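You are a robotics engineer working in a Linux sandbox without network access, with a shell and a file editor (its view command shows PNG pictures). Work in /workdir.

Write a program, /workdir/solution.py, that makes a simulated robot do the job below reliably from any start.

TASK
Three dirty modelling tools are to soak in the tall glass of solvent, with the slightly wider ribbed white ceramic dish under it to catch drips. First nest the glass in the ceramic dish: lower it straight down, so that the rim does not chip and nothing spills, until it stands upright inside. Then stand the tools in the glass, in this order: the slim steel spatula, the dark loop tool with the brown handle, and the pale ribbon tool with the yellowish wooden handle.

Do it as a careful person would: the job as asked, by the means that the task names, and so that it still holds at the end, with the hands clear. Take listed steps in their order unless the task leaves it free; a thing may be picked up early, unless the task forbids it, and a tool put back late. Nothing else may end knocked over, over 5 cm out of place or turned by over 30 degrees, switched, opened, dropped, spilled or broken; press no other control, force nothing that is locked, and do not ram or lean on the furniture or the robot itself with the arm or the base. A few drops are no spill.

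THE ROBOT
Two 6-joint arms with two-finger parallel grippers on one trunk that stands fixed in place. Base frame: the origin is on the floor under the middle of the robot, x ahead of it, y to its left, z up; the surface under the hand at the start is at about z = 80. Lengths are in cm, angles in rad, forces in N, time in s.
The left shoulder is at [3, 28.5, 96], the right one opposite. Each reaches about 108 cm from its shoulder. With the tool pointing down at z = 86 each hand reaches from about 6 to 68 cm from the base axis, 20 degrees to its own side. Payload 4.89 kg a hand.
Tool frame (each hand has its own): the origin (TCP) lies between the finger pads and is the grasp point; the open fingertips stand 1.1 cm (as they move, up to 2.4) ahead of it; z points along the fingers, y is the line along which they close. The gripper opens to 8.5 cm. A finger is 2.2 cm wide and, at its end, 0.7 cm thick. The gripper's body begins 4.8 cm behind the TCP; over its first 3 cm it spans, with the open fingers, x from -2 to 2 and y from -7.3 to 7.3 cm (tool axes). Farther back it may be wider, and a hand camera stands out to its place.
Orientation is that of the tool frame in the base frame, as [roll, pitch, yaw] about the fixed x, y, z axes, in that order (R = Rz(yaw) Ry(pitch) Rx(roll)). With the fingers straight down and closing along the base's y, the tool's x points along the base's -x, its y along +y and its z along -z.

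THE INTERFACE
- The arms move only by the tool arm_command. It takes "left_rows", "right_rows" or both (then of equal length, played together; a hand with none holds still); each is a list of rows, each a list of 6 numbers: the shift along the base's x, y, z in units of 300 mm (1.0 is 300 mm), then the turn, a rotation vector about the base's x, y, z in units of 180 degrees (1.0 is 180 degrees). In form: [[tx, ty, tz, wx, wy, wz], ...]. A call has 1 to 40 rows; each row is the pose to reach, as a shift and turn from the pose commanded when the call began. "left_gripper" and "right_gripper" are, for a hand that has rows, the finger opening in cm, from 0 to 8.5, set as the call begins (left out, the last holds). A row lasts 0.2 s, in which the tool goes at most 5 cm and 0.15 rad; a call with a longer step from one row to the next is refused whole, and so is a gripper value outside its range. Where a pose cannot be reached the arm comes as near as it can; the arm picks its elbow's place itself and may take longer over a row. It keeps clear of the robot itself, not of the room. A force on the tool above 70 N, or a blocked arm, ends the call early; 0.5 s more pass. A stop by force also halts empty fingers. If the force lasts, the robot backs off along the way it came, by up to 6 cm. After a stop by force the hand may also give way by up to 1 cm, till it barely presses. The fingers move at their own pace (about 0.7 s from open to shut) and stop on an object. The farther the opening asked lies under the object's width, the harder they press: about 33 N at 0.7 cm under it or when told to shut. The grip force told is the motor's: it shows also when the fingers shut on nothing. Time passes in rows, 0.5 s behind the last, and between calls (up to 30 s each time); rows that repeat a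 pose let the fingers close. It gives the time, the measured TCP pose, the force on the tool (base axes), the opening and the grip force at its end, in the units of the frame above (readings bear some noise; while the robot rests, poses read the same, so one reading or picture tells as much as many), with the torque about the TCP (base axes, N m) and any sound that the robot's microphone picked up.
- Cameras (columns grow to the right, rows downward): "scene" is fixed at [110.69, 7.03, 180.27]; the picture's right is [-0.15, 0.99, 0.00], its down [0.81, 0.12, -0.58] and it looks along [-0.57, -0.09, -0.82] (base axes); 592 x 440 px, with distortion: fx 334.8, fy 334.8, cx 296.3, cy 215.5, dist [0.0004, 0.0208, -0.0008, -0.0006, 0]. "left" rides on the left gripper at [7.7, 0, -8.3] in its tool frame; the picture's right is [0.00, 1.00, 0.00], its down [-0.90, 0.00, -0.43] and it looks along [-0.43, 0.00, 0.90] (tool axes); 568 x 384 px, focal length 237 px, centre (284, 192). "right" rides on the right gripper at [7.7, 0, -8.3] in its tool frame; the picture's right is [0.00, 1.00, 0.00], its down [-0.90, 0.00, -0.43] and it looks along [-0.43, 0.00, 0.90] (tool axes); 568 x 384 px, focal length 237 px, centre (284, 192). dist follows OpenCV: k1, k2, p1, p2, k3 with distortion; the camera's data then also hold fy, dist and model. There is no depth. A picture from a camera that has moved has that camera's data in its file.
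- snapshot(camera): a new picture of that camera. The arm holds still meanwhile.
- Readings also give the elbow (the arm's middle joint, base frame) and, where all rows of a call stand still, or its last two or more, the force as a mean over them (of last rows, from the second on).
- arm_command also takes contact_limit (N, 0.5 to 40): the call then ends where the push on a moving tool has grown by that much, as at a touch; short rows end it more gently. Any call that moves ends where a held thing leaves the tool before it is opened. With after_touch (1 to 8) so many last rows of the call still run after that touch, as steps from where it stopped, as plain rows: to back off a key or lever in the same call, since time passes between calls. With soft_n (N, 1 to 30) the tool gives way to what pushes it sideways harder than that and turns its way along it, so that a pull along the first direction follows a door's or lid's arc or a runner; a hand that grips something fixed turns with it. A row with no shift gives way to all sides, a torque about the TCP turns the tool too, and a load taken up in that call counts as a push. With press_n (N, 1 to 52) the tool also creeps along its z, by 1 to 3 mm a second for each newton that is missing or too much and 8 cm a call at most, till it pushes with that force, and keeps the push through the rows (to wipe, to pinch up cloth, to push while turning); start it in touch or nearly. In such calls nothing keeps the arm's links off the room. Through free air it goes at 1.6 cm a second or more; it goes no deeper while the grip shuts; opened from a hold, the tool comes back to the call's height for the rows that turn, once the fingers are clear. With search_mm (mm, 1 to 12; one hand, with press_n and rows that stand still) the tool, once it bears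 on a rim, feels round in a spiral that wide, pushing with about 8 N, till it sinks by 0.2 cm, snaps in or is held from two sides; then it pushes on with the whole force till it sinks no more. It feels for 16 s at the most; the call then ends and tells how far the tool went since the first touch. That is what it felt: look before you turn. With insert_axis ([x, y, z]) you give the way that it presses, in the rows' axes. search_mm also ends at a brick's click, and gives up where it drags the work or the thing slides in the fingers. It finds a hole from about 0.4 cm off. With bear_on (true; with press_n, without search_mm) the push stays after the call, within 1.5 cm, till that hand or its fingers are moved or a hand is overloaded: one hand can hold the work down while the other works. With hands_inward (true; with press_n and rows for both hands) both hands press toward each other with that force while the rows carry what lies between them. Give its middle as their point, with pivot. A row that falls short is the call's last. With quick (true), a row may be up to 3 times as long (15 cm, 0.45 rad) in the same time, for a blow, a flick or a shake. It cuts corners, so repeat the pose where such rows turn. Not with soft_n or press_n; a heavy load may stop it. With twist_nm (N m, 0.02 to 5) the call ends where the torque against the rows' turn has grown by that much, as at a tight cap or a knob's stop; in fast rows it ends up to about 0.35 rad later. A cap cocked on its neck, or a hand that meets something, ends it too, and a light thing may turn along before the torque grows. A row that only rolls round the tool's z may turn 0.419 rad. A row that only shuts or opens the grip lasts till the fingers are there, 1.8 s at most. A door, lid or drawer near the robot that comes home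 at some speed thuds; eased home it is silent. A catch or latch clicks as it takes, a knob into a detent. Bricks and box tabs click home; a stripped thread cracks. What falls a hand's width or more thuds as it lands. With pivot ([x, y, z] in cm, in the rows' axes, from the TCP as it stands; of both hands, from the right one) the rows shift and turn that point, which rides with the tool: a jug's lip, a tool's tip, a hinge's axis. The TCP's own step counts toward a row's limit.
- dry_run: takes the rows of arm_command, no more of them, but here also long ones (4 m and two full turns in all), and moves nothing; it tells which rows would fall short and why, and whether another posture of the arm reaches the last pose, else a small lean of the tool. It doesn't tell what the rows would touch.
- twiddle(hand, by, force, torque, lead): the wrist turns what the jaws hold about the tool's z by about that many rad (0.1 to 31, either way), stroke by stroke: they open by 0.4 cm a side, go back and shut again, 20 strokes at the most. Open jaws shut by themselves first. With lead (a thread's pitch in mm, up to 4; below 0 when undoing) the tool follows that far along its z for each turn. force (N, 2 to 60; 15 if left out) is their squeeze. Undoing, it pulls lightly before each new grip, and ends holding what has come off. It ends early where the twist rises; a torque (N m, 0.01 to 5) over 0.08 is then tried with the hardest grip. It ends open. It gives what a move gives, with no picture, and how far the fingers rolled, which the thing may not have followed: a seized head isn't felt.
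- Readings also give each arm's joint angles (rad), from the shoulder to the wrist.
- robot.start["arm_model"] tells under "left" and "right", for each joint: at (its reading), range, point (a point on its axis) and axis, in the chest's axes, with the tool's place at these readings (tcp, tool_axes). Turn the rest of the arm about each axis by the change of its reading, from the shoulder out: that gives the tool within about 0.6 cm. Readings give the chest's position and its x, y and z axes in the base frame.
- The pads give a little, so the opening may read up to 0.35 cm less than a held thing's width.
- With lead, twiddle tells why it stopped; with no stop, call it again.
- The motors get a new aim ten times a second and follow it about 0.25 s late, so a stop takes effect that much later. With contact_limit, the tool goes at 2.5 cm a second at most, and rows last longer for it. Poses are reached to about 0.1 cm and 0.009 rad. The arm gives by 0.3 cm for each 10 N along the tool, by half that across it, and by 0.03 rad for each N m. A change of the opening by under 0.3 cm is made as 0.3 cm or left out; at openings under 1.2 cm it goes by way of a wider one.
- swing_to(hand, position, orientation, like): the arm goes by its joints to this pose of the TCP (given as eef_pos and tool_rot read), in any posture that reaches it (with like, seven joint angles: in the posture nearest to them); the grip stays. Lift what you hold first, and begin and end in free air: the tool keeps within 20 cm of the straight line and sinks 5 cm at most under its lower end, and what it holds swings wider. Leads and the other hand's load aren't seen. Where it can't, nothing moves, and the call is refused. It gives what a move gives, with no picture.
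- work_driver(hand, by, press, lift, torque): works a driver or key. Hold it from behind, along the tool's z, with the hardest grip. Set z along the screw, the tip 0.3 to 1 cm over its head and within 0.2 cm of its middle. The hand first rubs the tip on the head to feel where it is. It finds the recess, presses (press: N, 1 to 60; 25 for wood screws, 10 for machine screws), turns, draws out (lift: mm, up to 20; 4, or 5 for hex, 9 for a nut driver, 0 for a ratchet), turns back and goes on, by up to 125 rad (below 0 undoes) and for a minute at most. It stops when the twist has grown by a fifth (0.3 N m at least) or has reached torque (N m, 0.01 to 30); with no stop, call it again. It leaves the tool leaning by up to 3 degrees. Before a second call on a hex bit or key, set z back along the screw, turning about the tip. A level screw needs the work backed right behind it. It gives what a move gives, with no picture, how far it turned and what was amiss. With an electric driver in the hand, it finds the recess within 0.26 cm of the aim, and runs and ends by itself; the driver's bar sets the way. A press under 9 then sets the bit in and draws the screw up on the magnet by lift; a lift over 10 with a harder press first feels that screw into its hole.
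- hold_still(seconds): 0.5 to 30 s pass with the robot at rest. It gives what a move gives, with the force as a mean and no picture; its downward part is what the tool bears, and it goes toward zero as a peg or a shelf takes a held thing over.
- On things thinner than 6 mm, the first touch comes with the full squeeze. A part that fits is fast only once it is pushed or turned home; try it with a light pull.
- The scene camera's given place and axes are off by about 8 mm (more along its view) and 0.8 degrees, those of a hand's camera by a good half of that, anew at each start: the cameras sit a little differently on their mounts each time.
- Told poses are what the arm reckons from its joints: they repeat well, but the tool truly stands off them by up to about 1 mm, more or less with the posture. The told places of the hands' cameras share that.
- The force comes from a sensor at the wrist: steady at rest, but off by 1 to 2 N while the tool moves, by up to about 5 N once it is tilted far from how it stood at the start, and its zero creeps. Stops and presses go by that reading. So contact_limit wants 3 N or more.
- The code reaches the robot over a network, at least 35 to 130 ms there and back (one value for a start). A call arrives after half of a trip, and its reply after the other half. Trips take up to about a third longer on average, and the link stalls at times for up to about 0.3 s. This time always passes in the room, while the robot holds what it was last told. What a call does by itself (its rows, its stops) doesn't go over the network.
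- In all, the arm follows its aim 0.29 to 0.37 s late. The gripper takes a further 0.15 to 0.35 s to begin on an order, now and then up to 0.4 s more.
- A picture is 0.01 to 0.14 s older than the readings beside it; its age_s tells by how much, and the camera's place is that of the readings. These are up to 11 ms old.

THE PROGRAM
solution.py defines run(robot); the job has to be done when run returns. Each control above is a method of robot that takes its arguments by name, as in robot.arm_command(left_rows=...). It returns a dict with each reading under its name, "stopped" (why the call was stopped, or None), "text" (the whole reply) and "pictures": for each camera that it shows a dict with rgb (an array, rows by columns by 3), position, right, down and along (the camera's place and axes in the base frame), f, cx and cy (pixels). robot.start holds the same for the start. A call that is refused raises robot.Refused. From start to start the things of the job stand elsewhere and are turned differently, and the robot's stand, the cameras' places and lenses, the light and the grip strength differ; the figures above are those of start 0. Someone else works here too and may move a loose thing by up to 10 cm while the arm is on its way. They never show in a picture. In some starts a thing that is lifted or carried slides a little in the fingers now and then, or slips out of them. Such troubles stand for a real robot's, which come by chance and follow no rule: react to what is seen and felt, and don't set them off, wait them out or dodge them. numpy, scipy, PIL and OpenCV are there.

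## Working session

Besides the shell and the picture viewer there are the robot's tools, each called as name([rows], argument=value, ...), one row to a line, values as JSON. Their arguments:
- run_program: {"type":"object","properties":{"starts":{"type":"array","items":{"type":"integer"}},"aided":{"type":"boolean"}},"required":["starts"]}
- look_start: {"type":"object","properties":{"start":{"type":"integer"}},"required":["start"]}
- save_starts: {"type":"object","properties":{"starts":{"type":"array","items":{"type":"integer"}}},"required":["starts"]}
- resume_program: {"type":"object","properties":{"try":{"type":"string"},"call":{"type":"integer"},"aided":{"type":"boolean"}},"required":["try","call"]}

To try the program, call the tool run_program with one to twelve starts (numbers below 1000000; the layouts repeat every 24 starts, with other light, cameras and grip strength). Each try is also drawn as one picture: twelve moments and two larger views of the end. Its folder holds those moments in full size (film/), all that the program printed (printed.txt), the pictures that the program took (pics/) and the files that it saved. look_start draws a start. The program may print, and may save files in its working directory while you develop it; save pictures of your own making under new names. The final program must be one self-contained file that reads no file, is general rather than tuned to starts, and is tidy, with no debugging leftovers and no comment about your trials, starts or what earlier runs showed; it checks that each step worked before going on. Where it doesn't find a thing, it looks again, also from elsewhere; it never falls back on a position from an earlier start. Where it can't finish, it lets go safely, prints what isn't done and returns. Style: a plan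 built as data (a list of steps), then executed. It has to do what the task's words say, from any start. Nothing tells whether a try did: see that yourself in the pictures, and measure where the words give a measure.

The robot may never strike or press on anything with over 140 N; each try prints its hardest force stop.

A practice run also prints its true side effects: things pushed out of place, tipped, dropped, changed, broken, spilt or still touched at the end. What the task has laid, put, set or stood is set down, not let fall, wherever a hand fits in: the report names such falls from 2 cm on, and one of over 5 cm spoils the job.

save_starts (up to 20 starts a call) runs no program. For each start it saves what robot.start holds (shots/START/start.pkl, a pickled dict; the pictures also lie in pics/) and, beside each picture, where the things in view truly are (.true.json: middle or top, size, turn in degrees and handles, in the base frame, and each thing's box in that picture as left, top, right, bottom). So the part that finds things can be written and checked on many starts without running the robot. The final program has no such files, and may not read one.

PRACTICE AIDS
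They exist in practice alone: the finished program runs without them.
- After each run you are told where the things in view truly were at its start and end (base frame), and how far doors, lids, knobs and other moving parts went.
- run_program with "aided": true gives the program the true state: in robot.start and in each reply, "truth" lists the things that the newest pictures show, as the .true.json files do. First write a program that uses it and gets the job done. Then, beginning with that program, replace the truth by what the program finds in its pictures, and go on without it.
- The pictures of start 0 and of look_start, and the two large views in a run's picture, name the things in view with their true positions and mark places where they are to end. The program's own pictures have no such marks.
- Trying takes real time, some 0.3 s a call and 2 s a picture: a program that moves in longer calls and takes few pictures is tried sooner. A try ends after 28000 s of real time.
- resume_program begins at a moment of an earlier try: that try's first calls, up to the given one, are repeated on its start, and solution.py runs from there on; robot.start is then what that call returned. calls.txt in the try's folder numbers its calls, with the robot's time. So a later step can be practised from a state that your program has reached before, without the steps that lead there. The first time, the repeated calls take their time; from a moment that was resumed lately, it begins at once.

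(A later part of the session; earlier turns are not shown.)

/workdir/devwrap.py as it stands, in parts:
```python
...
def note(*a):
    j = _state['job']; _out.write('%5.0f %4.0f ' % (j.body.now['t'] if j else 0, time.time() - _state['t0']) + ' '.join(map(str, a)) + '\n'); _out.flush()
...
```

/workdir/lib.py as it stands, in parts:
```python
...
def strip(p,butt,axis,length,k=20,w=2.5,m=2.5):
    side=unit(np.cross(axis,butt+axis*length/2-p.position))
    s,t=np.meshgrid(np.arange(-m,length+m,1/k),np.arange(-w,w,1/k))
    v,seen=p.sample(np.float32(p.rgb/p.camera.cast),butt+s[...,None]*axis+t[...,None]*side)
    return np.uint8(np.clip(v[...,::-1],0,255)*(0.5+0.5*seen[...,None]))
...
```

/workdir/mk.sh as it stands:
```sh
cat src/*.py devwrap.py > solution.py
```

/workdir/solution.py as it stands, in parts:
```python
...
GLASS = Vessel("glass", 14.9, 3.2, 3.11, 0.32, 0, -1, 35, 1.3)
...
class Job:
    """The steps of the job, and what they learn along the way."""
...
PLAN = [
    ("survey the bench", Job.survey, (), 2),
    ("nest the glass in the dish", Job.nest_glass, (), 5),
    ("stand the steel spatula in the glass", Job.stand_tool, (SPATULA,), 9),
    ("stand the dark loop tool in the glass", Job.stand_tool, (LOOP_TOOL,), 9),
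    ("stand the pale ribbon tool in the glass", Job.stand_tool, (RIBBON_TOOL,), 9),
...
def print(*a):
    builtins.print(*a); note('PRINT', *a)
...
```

View /workdir/runs/032_start28/film.png

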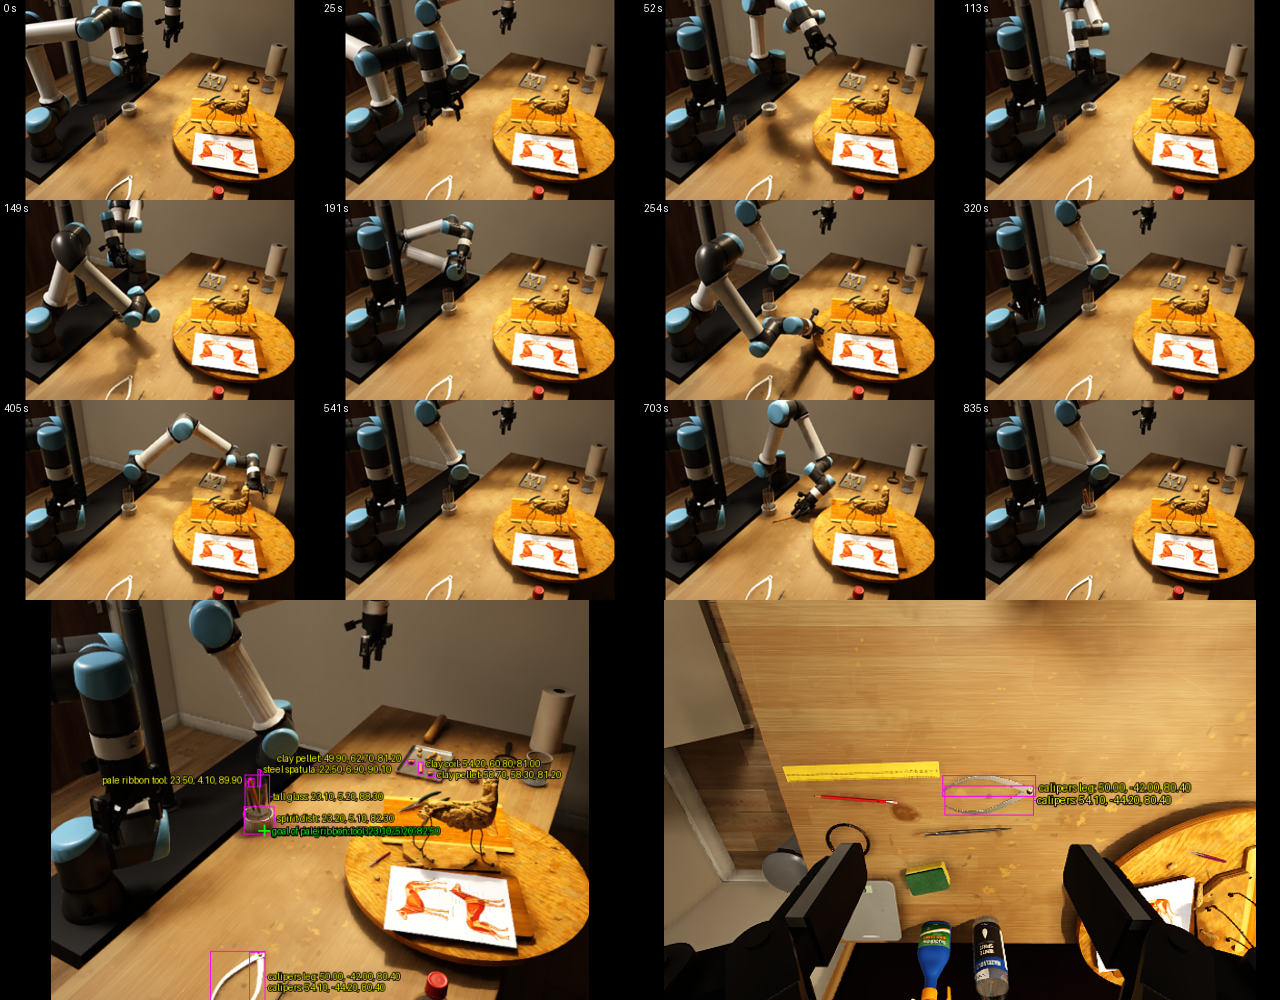

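```bash
cd /workdir && cat t38.py | head -30; python t38.py 032; grep -n -E "plan_grasp|grip  |STOP|PRINT|MOVED (pale|dark)|lay_down|examine" runs/032_start48/log.txt | sed -n 8,80p | cut -c1-220
```

```text
import re,glob,sys
for f in sorted(sum([glob.glob('runs/%s_start*/log.txt'%n) for n in sys.argv[1:]],[])):
    cur=None; out=[]
    L=open(f).read().split('\n')
    for i,l in enumerate(L):
        m=re.search(r'plan_grasp  -> Grasp\((\w+) ([\d.]+) lean (\d+) twist (-?\d+)\)Rod\((\w+)',l)
        if m: cur=[m.group(5)[:1],m.group(1)[0],m.group(2),m.group(3),m.group(4)]; out.append(cur); n=0
        if cur is None: continue
        if 'pick_up  ->' in l:
            cur.append('w='+L[i-1].split('->')[1].strip())
            fl=[x for x in L[i-3:i] if 'feel' in x][-1]; cur.append('T' if 'True' in fl else 'noTouch'); cur.append('dz=%.2f'%(float(re.findall(r'-?\d+\.\d*',fl.split('(array(')[1])[2])-1.2) if '(array(' in fl else '')
        if 'STOP' in l: cur.append('LOST@'+re.search(r'call (\d+)',l).group(1)+'/'+l.split()[0])
        if 'insert  ->' in l: cur.append('ok')
    print(f[5:-8].ljust(14),' | '.join(' '.join(c) for c in out))
032_start17    s l 5.0 60 0 w=0.56 T dz=-0.12 ok | d l 1.4 45 0 w=0.76 T dz=0.24 | d l 1.4 66 0 w=0.76 T dz=-0.24 ok | p l 2.0 53 0 w=1.40 T dz=-0.42 | p l 2.0 53 20 w=0.76 T dz=-0.25 ok
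032_start23    s r 5.0 53 0 w=0.56 T dz=-0.24 ok | d l 1.4 66 0 w=0.76 T dz=0.09 ok | p l 2.0 53 0 w=0.80 T dz=0.14 ok
032_start28    s r 5.0 53 0 w=0.57 T dz=-0.12 ok | d l 1.4 66 0 w=0.76 T dz=0.10 ok | p l 2.0 53 0 w=1.35 T dz=-0.17 | p l 2.0 53 20 w=0.73 T dz=-0.08 ok
032_start48    s r 5.0 53 0 w=0.56 T dz=-0.34 ok | d l 1.4 66 0 w=0.76 T dz=-0.24 LOST@157/390 | d l 1.4 66 0 w=0.76 T dz=-0.01 ok | p l 2.0 53 0 w=1.27 T dz=-0.56 LOST@215/598 | p l 2.0 53 0 w=0.76 T dz=-0.29 LOST@241/695 | p l 2.0 53 0 w=0.76 T dz=0.04 ok
109:  241  336    grip  -> 2.72 
117:  252  350    grip  -> 0.56 
137:  291  414    grip  -> 1.27 
139:  304  424     grip  -> 8.53 
161:  338  465     pic 57 call 142 left find_tool/examine [83.9  17.51 96.99]
162:  341  469     pic 58 call 144 left find_tool/examine [85.76 22.85 93.88]
163:  345  473     pic 59 call 146 left find_tool/examine [89.11 21.54 96.94]
164:  345  487    examine  -> Rod(dark l butt [90.43 15.14 86.99] tip [94.26  4.72 87.05] 0.82) ('guess', 'Rod(dark l butt [92.94  8.04 87.09] tip [89.61 18.62 86.6 ] 0.80)', 'TRUE [92.4, 9.7, 86.8] yaw -69.0 tilt 5 z [8
167:  345  489   plan_grasp  -> Grasp(left 1.4 lean 66 twist 0)Rod(dark l butt [90.43 15.14 86.99] tip [94.26  4.72 87.05] 0.82) 
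168:  365  502    grip  -> 2.67 
176:  376  516    grip  -> 0.76 
180:  390  536 STOP call 157 left stopped in row 1 (left hand): the held thing left the tool; the commanded pose is now the measured one [43.19 24.34 87.64] 0.0 None
181:  390  536 PRINT Trying to stand the dark loop tool in the glass: stopped in row 1 (left hand): the held thing left the tool; the commanded pose is now the measured one.
182:  398  544     grip  -> 8.53 
183:  401  548     pic 62 call 161 left find_tool/examine [46.01 20.13 90.51]
184:  401  548       MOVED dark loop tool [37.6, 25.2, 80.3] -167.0 179 [79.8, 80.8]
185:  406  554     pic 63 call 163 left find_tool/examine [46.15 20.23 90.48]
186:  411  560     pic 64 call 165 left find_tool/examine [42.01 29.67 90.51]
187:  411  569    examine  -> Rod(dark l butt [43.11 26.56 80.42] tip [32.31 24.03 79.94] 0.82) ('guess', 'Rod(dark l butt [43.   24.54 80.35] tip [32.81 20.14 80.35] 0.60)', 'TRUE [37.6, 25.2, 80.3] yaw -167.0 tilt 179 
190:  411  570   plan_grasp  -> Grasp(left 1.4 lean 66 twist 0)Rod(dark l butt [43.11 26.56 80.42] tip [32.31 24.03 79.94] 0.82) 
191:  427  585    grip  -> 2.72 
199:  438  598    grip  -> 0.76 
204:  450  619       MOVED dark loop tool [34.6, 14.7, 84.6] -150.0 178 [84.0, 85.2]
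210:  461  637       MOVED dark loop tool [38.0, 5.0, 106.7] 97.0 95 [101.0, 112.3]
219:  477  662    grip  -> 1.36 
221:  495  678     grip  -> 8.53 
223:  498  682       MOVED dark loop tool [37.8, 5.1, 87.5] 138.0 100 [81.8, 93.2]
243:  539  741     pic 75 call 200 left find_tool/examine [91.37 12.15 94.72]
244:  545  749     pic 76 call 202 left find_tool/examine [ 88.43  11.21 101.18]
245:  552  760     pic 77 call 204 left find_tool/examine [89.78  7.35 98.33]
246:  552  776    examine  -> Rod(pale r butt [87.85  6.56 87.79] tip [99.21 -4.38 85.76] 0.57) ('guess', 'Rod(pale r butt [87.16  7.11 87.42] tip [98.85 -3.6  86.22] 0.54)', 'TRUE [93.6, 1.0, 86.4] yaw -43.0 tilt 15 z [
249:  552  779   plan_grasp  -> Grasp(left 2.0 lean 53 twist 0)Rod(pale r butt [87.85  6.56 87.79] tip [99.21 -4.38 85.76] 0.57) 
250:  580  803    grip  -> 2.76 
258:  592  823    grip  -> 1.27 
261:  598  837 STOP call 215 left stopped in row 6 (left hand): the held thing left the tool; the commanded pose is now the measured one [90.76 16.32 94.02] 0.0 None
262:  601  839    grip  -> 2.67 
263:  603  841   lay_down  -> None 
264:  603  841 PRINT Trying to stand the pale ribbon tool in the glass: the pale ribbon tool has to be laid out for a better grip.
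265:  613  852     grip  -> 8.53 
266:  620  859     pic 80 call 222 left find_tool/examine [91.95 19.05 96.3 ]
267:  620  859       MOVED pale ribbon tool [93.6, 6.8, 86.9] -43.0 14 [86.3, 87.5]
268:  626  866     pic 81 call 224 left find_tool/examine [93.84 19.77 96.28]
269:  629  871     pic 82 call 226 left find_tool/examine [86.81 15.26 94.69]
270:  629  881    examine  -> Rod(pale r butt [87.53 12.55 87.12] tip [99.11  1.65 87.08] 0.57) ('guess', 'Rod(pale r butt [89.96 16.65 86.65] tip [102.24   6.6   85.63] 0.67)', 'TRUE [93.6, 6.8, 86.9] yaw -43.0 tilt 14 
271:  646  899     pic 83 call 228 left find_tool/examine [91.26 15.31 97.24]
272:  652  907     pic 84 call 230 left find_tool/examine [93.24 15.43 97.13]
273:  658  916     pic 85 call 232 left find_tool/examine [83.99 10.8  95.64]
274:  658  930    examine  -> Rod(pale r butt [87.43 12.44 87.31] tip [99.15  1.7  87.05] 0.55) ('guess', 'Rod(pale r butt [87.53 12.55 87.12] tip [99.11  1.65 87.08] 0.57)', 'TRUE [93.6, 6.8, 86.9] yaw -43.0 tilt 14 z [
277:  658  933   plan_grasp  -> Grasp(left 2.0 lean 53 twist 0)Rod(pale r butt [87.43 12.44 87.31] tip [99.15  1.7  87.05] 0.55) 
278:  682  958    grip  -> 2.67 
286:  693  979    grip  -> 0.76 
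288:  695  984 STOP call 241 left stopped in row 7 (left hand): the held thing left the tool; the commanded pose is now the measured one [85.96 13.42 92.67] 0.0 None
289:  695  984 PRINT Trying to stand the pale ribbon tool in the glass: stopped in row 7 (left hand): the held thing left the tool; the commanded pose is now the measured one.
290:  705  996     grip  -> 8.48 
291:  711 1003     pic 88 call 245 left find_tool/examine [89.27 16.83 96.65]
292:  711 1003       MOVED pale ribbon tool [92.1, 7.0, 86.9] -38.0 166 [86.3, 87.5]
293:  716 1010     pic 89 call 247 left find_tool/examine [91.3  17.13 96.63]
294:  722 1019     pic 90 call 249 left find_tool/examine [82.07 12.24 95.08]
295:  722 1031    examine  -> Rod(pale r butt [85.76 12.4  86.91] tip [98.03  2.3  87.12] 0.58) ('guess', 'Rod(pale r butt [85.41 13.91 86.59] tip [97.31  3.37 86.46] 0.68)', 'TRUE [92.1, 7.0, 86.9] yaw -38.0 tilt 166 z 
298:  722 1034   plan_grasp  -> Grasp(left 2.0 lean 53 twist 0)Rod(pale r butt [85.76 12.4  86.91] tip [98.03  2.3  87.12] 0.58) 
299:  745 1057    grip  -> 2.76 
307:  756 1075    grip  -> 0.76 
312:  776 1113       MOVED pale ribbon tool [46.9, 9.6, 84.4] 91.0 87 [82.7, 86.2]
318:  790 1134       MOVED pale ribbon tool [39.1, 7.1, 108.2] 8.0 84 [100.3, 116.2]
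326:  806 1160    grip  -> 1.92 
328:  819 1172     grip  -> 8.53 
330:  823 1175       MOVED pale ribbon tool [37.3, 6.3, 89.8] 2.0 75 [82.0, 97.6]
350:  846 1202 PRINT Done: the glass stands in the dish with the tools in it.
```

```bash
cd /workdir && cat > exp2.py <<'EOF'

_raise = Job.raise_glass
def _r(self, plan):
    if not _state.get('done'):
        _state['done'] = True
        g = self.room.rims[GLASS]
        off = 1.4 if g[1] < -35 else 2.6 if g[1] < -20 else 3.9 if g[1] < -12 else 5.6
        note('PRINT offset', off); plan.height -= off
    return _raise(self, plan)
Job.raise_glass = _r
del PLAN[2:5]
EOF
cat src/*.py devwrap.py exp2.py > solution.py
```

```text
(no output)
```

run_program(starts=[9,7,13,14], aided=true)

```text
start 9: the program ran to its end; ended at 202 s after 105 calls; force stops 0; side effects: none; picture: runs/033_start9/film.png
truly, at the start (base frame, cm): tall glass middle [40.1, -35.8, 87.5], turned -55.0 degrees; spirit dish middle [34.6, -1.8, 82.3], turned 138.0 degrees; steel spatula middle [59.5, -13.8, 85.8], turned -95.0 degrees; dark loop tool middle [92.4, 9.8, 86.8], turned -69.0 degrees; pale ribbon tool middle [93.6, 1.0, 86.4], turned -43.0 degrees; long-nosed pliers middle [64.3, 15.8, 87.1], turned -121.0 degrees; pliers arm middle [67.5, 16.7, 87.1], turned to 0.0 degrees (shut 0.0, open 32.0); bamboo board middle [73.8, 10.2, 86.0], turned -69.0 degrees; purple clay shaper middle [64.0, -13.6, 85.8], turned -107.0 degrees; clay dog model middle [79.6, -4.3, 97.8], turned -67.0 degrees; clay nugget middle [66.2, -20.5, 86.0]
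truly, at the end (base frame, cm): tall glass middle [34.6, -1.7, 88.3], turned -55.0 degrees; spirit dish middle [34.6, -1.8, 82.3], turned 138.0 degrees; steel spatula middle [59.5, -13.8, 85.8], turned -95.0 degrees; dark loop tool middle [92.4, 9.8, 86.8], turned -69.0 degrees; pale ribbon tool middle [93.6, 1.0, 86.4], turned -43.0 degrees; clay pellet middle [49.9, 47.7, 81.2]; clay pellet middle [50.7, 54.4, 81.1]; clay pellet middle [49.6, 58.2, 81.0]; calipers leg middle [50.0, -57.0, 80.4], turned to 0.0 degrees (shut -10.0, open 70.0); clay coil middle [54.2, 45.8, 81.0]; clay coil middle [54.7, 55.7, 80.9]; aluminium tray middle [54.5, 50.5, 80.6], turned -86.0 degrees; calipers middle [54.1, -59.2, 80.4], turned -84.0 degrees; thick clay roll middle [58.6, 52.0, 81.4]; clay pellet middle [58.7, 43.3, 81.2]
truly, parts that move: pliers arm turns from 0 (shut) to 32 (open) degrees: 0 at the start, 0 to 0 on the way, 0 at the end; bench cleaner bottle trigger turns from 0 (shut) to 20 (open) degrees: -0 at the start, -0 to -0 on the way, -0 at the end; calipers leg turns from -10 (shut) to 70 (open) degrees: 0 at the start, 0 to 0 on the way, 0 at the end; plywood turntable turns from 0 (shut) to 360 (open) degrees: 0 at the start, 0 to 0 on the way, 0 at the end
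Done: the glass stands in the dish with the tools in it.

start 7: the program ran to its end; ended at 196 s after 105 calls; force stops 0; side effects: none; picture: runs/033_start7/film.png
truly, at the start (base frame, cm): tall glass middle [31.1, -26.0, 87.5], turned 30.0 degrees; spirit dish middle [33.5, -3.6, 82.3], turned 117.0 degrees; steel spatula middle [59.5, -8.8, 85.8], turned -95.0 degrees; dark loop tool middle [92.4, 14.8, 86.8], turned -69.0 degrees; pale ribbon tool middle [93.6, 6.0, 86.4], turned -43.0 degrees; calipers middle [54.1, -54.2, 80.4], turned -84.0 degrees; clay nugget middle [66.2, -15.5, 86.0]; calipers leg middle [50.0, -52.0, 80.4], turned to 0.0 degrees (shut -10.0, open 70.0); lid middle [92.0, -53.0, 103.5], turned -75.0 degrees
truly, at the end (base frame, cm): tall glass middle [33.4, -3.7, 88.3], turned 26.0 degrees; spirit dish middle [33.5, -3.6, 82.3], turned 117.0 degrees; steel spatula middle [59.5, -8.8, 85.8], turned -95.0 degrees; dark loop tool middle [92.4, 14.8, 86.8], turned -69.0 degrees; pale ribbon tool middle [93.6, 6.0, 86.4], turned -43.0 degrees; clay pellet middle [49.9, 52.7, 81.2]; calipers leg middle [50.0, -52.0, 80.4], turned to 0.0 degrees (shut -10.0, open 70.0); clay pellet middle [50.7, 59.4, 81.1]; clay coil middle [54.2, 50.8, 81.0]; clay pellet middle [49.6, 63.2, 81.0]; calipers middle [54.1, -54.2, 80.4], turned -84.0 degrees; aluminium tray middle [54.5, 55.5, 80.6], turned -86.0 degrees; clay coil middle [54.7, 60.7, 80.9]; clay pellet middle [58.7, 48.3, 81.2]; thick clay roll middle [58.6, 57.0, 81.4]
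truly, parts that move: calipers leg turns from -10 (shut) to 70 (open) degrees: 0 at the start, 0 to 0 on the way, 0 at the end; bench cleaner bottle trigger turns from 0 (shut) to 20 (open) degrees: -0 at the start, -0 to -0 on the way, -0 at the end; pliers arm turns from 0 (shut) to 32 (open) degrees: 0 at the start, 0 to 0 on the way, 0 at the end; plywood turntable turns from 0 (shut) to 360 (open) degrees: 0 at the start, 0 to 0 on the way, 0 at the end
Done: the glass stands in the dish with the tools in it.

start 13: the program ran to its end; ended at 208 s after 107 calls; force stops 0; side effects: none; picture: runs/033_start13/film.png
truly, at the start (base frame, cm): tall glass middle [36.3, -14.3, 87.5], turned -126.0 degrees; spirit dish middle [35.4, 10.3, 82.3], turned 150.0 degrees; steel spatula middle [59.5, -3.8, 85.8], turned -95.0 degrees; dark loop tool middle [92.4, 19.8, 86.8], turned -69.0 degrees; pale ribbon tool middle [93.6, 11.0, 86.4], turned -43.0 degrees; long-nosed pliers middle [64.3, 25.8, 87.1], turned -121.0 degrees; pliers arm middle [67.5, 26.7, 87.1], turned to 0.0 degrees (shut 0.0, open 32.0); bamboo board middle [73.8, 20.2, 86.0], turned -69.0 degrees
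truly, at the end (base frame, cm): tall glass middle [35.4, 10.1, 88.3], turned -126.0 degrees; spirit dish middle [35.4, 10.3, 82.3], turned 150.0 degrees; steel spatula middle [59.5, -3.8, 85.8], turned -95.0 degrees; dark loop tool middle [92.4, 19.8, 86.8], turned -69.0 degrees; pale ribbon tool middle [93.6, 11.0, 86.4], turned -43.0 degrees; clay pellet middle [49.9, 57.7, 81.2]; calipers leg middle [50.0, -47.0, 80.4], turned to 0.0 degrees (shut -10.0, open 70.0); clay coil middle [54.2, 55.8, 81.0]; calipers middle [54.1, -49.2, 80.4], turned -84.0 degrees; clay pellet middle [58.7, 53.3, 81.2]; aluminium tray middle [54.5, 60.5, 80.6], turned -86.0 degrees
truly, parts that move: pliers arm turns from 0 (shut) to 32 (open) degrees: 0 at the start, 0 to 0 on the way, 0 at the end; bench cleaner bottle trigger turns from 0 (shut) to 20 (open) degrees: -0 at the start, -0 to -0 on the way, -0 at the end; calipers leg turns from -10 (shut) to 70 (open) degrees: 0 at the start, 0 to 0 on the way, 0 at the end; plywood turntable turns from 0 (shut) to 360 (open) degrees: 0 at the start, 0 to 0 on the way, 0 at the end
Done: the glass stands in the dish with the tools in it.

start 14: the program ran to its end; ended at 248 s after 125 calls; force stops 0; side effects: none; picture: runs/033_start14/film.png
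truly, at the start (base frame, cm): tall glass middle [31.7, -3.1, 87.5], turned 8.0 degrees; spirit dish middle [27.2, 22.7, 82.3], turned -173.0 degrees; steel spatula middle [59.5, -8.8, 85.8], turned -95.0 degrees; dark loop tool middle [92.4, 14.7, 86.8], turned -69.0 degrees; pale ribbon tool middle [93.6, 6.0, 86.4], turned -43.0 degrees; long-nosed pliers middle [64.3, 20.8, 87.1], turned -121.0 degrees; pliers arm middle [67.6, 21.7, 87.1], turned to 0.0 degrees (shut 0.0, open 32.0); bamboo board middle [73.8, 15.2, 86.0], turned -69.0 degrees; clay dog model middle [79.6, 0.7, 97.8], turned -67.0 degrees
truly, at the end (base frame, cm): tall glass middle [27.3, 22.7, 88.3], turned 8.0 degrees; spirit dish middle [27.2, 22.7, 82.3], turned -173.0 degrees; steel spatula middle [59.5, -8.8, 85.8], turned -95.0 degrees; dark loop tool middle [92.4, 14.7, 86.8], turned -69.0 degrees; pale ribbon tool middle [93.6, 6.0, 86.4], turned -43.0 degrees; clay pellet middle [49.9, 52.7, 81.2]; calipers leg middle [50.0, -52.0, 80.4], turned to 0.0 degrees (shut -10.0, open 70.0); clay pellet middle [50.7, 59.4, 81.1]; clay coil middle [54.2, 50.8, 81.0]; clay pellet middle [49.6, 63.2, 81.0]; calipers middle [54.0, -54.2, 80.4], turned -84.0 degrees; aluminium tray middle [54.5, 55.5, 80.6], turned -86.0 degrees; clay coil middle [54.8, 60.7, 80.9]; clay pellet middle [58.7, 48.2, 81.2]; thick clay roll middle [58.6, 57.0, 81.4]
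truly, parts that move: pliers arm turns from 0 (shut) to 32 (open) degrees: 0 at the start, 0 to 0 on the way, 0 at the end; bench cleaner bottle trigger turns from 0 (shut) to 20 (open) degrees: -0 at the start, -0 to -0 on the way, -0 at the end; calipers leg turns from -10 (shut) to 70 (open) degrees: 0 at the start, 0 to 0 on the way, 0 at the end; plywood turntable turns from 0 (shut) to 360 (open) degrees: 0 at the start, 0 to 0 on the way, 0 at the end; middle bench drawer slides from 0 (shut) to 360 (open) mm: 0 at the start, 0 to 0 on the way, 0 at the end
Trying to nest the glass in the dish: the glass does not hang upright in the hand.
Done: the glass stands in the dish with the tools in it.
```

```bash
cd /workdir && sh mk.sh; for s in 9 7 13 14; do echo == $s; grep -E "glass_slide|MOVED tall|MOVED spirit|PRINT|STOP|feel" runs/033_start$s/log.txt | cut -c1-150 | head -24; done
```

```text
== 9
  130  205    feel  -> False (array([-0.03, -0.05,  0.03]), [1.1, 1.2, 0.8], 8.51)
  133  208    feel  -> False (array([ 0.04,  0.01, -0.03]), [1.1, 0.9, 0.8], 8.51)
  151  237 PRINT offset 1.4
  153  241       MOVED tall glass [36.1, -10.8, 93.6] -56.0 0 [86.1, 101.1]
  153  241     pic 37 call 83 right carry_glass/glass_slide [ 36.15 -10.89  93.09]
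  153  241    glass_slide  -> 1.15 
  155  244       MOVED tall glass [36.1, -10.8, 94.8] -55.0 0 [87.3, 102.3]
  155  245     pic 39 call 86 right carry_glass/glass_slide [ 36.15 -10.84  94.21]
  155  245    glass_slide  -> 0.15 
  158  251       MOVED tall glass [34.6, -1.7, 95.0] -55.0 1 [87.4, 102.5]
  168  264   feel  -> True (array([-0.06,  0.05,  1.42]), [1.0, 0.8, -3.1], 6.03)
  182  278       MOVED tall glass [34.6, -1.7, 88.3] -55.0 0 [80.8, 95.8]
  202  300 PRINT Done: the glass stands in the dish with the tools in it.
== 7
  127  205    feel  -> False (array([0.05, 0.  , 0.01]), [1.9, 0.2, -0.3], 8.51)
  130  209    feel  -> False (array([-0.02, -0.01,  0.01]), [0.9, 0.8, 0.2], 8.51)
  145  233 PRINT offset 2.6
  147  236       MOVED tall glass [32.5, -12.9, 92.3] 26.0 0 [84.8, 99.8]
  147  236     pic 37 call 83 right carry_glass/glass_slide [ 32.4  -12.85  91.89]
  147  237    glass_slide  -> 2.65 
  149  240       MOVED tall glass [32.5, -13.0, 94.9] 26.0 0 [87.4, 102.5]
  149  240     pic 39 call 86 right carry_glass/glass_slide [ 32.45 -12.92  94.52]
  149  240    glass_slide  -> -0.10 
  152  245       MOVED tall glass [33.5, -3.7, 94.8] 26.0 0 [87.3, 102.4]
  162  259   feel  -> True (array([-0.02,  0.04,  1.44]), [0.7, 0.7, -2.7], 6.12)
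  176  274       MOVED tall glass [33.4, -3.7, 88.3] 26.0 0 [80.8, 95.8]
  196  295 PRINT Done: the glass stands in the dish with the tools in it.
== 13
  130  206    feel  -> False (array([ 0.08, -0.01,  0.01]), [0.7, -2.2, 0.8], 8.5)
  133  209    feel  -> False (array([-0.06,  0.02,  0.04]), [0.0, -1.1, 0.3], 8.5)
  149  234 PRINT offset 3.9
  151  237       MOVED tall glass [35.8, 1.0, 91.1] -126.0 0 [83.6, 98.6]
  151  237     pic 37 call 84 right carry_glass/glass_slide [35.67  1.02 90.6 ]
  151  238    glass_slide  -> 3.90 
  153  241       MOVED tall glass [35.7, 0.9, 95.0] -125.0 0 [87.5, 102.5]
  153  241     pic 39 call 87 right carry_glass/glass_slide [35.6   0.97 94.5 ]
  153  241    glass_slide  -> -0.10 
  156  247       MOVED tall glass [35.4, 10.1, 94.9] -126.0 0 [87.4, 102.4]
  166  260   feel  -> True (array([-0.03,  0.  ,  1.47]), [0.8, -1.8, -3.8], 6.12)
  180  274       MOVED tall glass [35.4, 10.1, 88.3] -126.0 0 [80.8, 95.8]
  208  302 PRINT Done: the glass stands in the dish with the tools in it.
== 14
  130  199    feel  -> False (array([ 0.05, -0.04,  0.07]), [0.8, -0.2, -4.3], 8.52)
  133  203    feel  -> False (array([-0.01,  0.01, -0.05]), [0.8, 0.2, -4.2], 8.52)
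  144  220 PRINT offset 5.6
  146  223       MOVED tall glass [28.9, 13.4, 89.5] 8.0 0 [82.0, 97.1]
  146  224     pic 37 call 82 left carry_glass/glass_slide [28.94 13.47 89.  ]
  151  231   feel  -> True (array([ 0.  , -0.  ,  6.07]), [1.0, 0.4, -7.6], 6.07)
  156  237 PRINT Trying to nest the glass in the dish: the glass does not hang upright in the hand.
  162  243       MOVED tall glass [28.8, 13.5, 87.5] 8.0 0 [80.0, 95.0]
  186  269    feel  -> False (array([ 0.01, -0.01,  0.08]), [1.0, 0.5, -4.1], 8.52)
  190  273    feel  -> False (array([-0.02, -0.04, -0.05]), [1.1, 0.8, -4.2], 8.52)
  198  286       MOVED tall glass [28.8, 13.8, 95.0] 8.0 1 [87.5, 102.6]
  198  287     pic 45 call 107 left carry_glass/glass_slide [28.78 13.72 94.42]
  198  287    glass_slide  -> -0.35 
  202  292       MOVED tall glass [27.3, 22.7, 94.7] 8.0 0 [87.2, 102.3]
  211  305   feel  -> True (array([ 0.  , -0.02,  1.58]), [0.8, 0.4, -7.4], 6.17)
  225  319       MOVED tall glass [27.3, 22.7, 88.3] 8.0 0 [80.8, 95.8]
  248  342 PRINT Done: the glass stands in the dish with the tools in it.
```

```bash
cd /workdir && rm -rf src_ctx8 && cp -r src src_ctx8 && cat src/*.py > solution.py && cp solution.py /tmp/final.py && python -m py_compile solution.py && python unused.py; wc -l solution.py; awk 'length>120' solution.py | wc -l; grep -n -i -E "truth|open\(|pickle|debug|trial|start [0-9]|TODO|imwrite|print\(" solution.py; python - <<'EOF'
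import re
s=open('/workdir/solution.py').read()
print([ (s[:m.start()].count('\n')+1, len(m.group())-1) for m in re.finditer(r'\n{4,}',s)])
for m in re.finditer(r'\n+# -{20}[^\n]*\n+',s): print(repr(m.group()[:4]), m.group().strip()[66:], repr(m.group()[-3:]))
print(repr(s[-60:]))
EOF
```

```text
unused def run
2020 solution.py
0
2010:            print(f"Trying to {aim}: {trouble}.")
2020:    print(f"Not done: {'; '.join(undone)}." if undone else "Done: the glass stands in the dish with the tools in it.")
[]
'\n\n\n#'  geometry 'y\n\n'
'\n\n\n#'  the robot's body 'y\n\n'
'\n\n\n#'  the hand cameras 's\n\n'
'\n\n\n#'  finding the glass and the dish 'h\n\n'
'\n\n\n#'  the shape of the bench 'h\n\n'
'\n\n\n#'  finding the tools 's\n\n'
'\n\n\n#'  planning moves 's\n\n'
'\n\n\n#'  planning the glass's way into the dish 'h\n\n'
'\n\n\n#'  planning a tool's way into the glass 's\n\n'
'\n\n\n#'  the job 'b\n\n'
'"Done: the glass stands in the dish with the tools in it.")\n'
```

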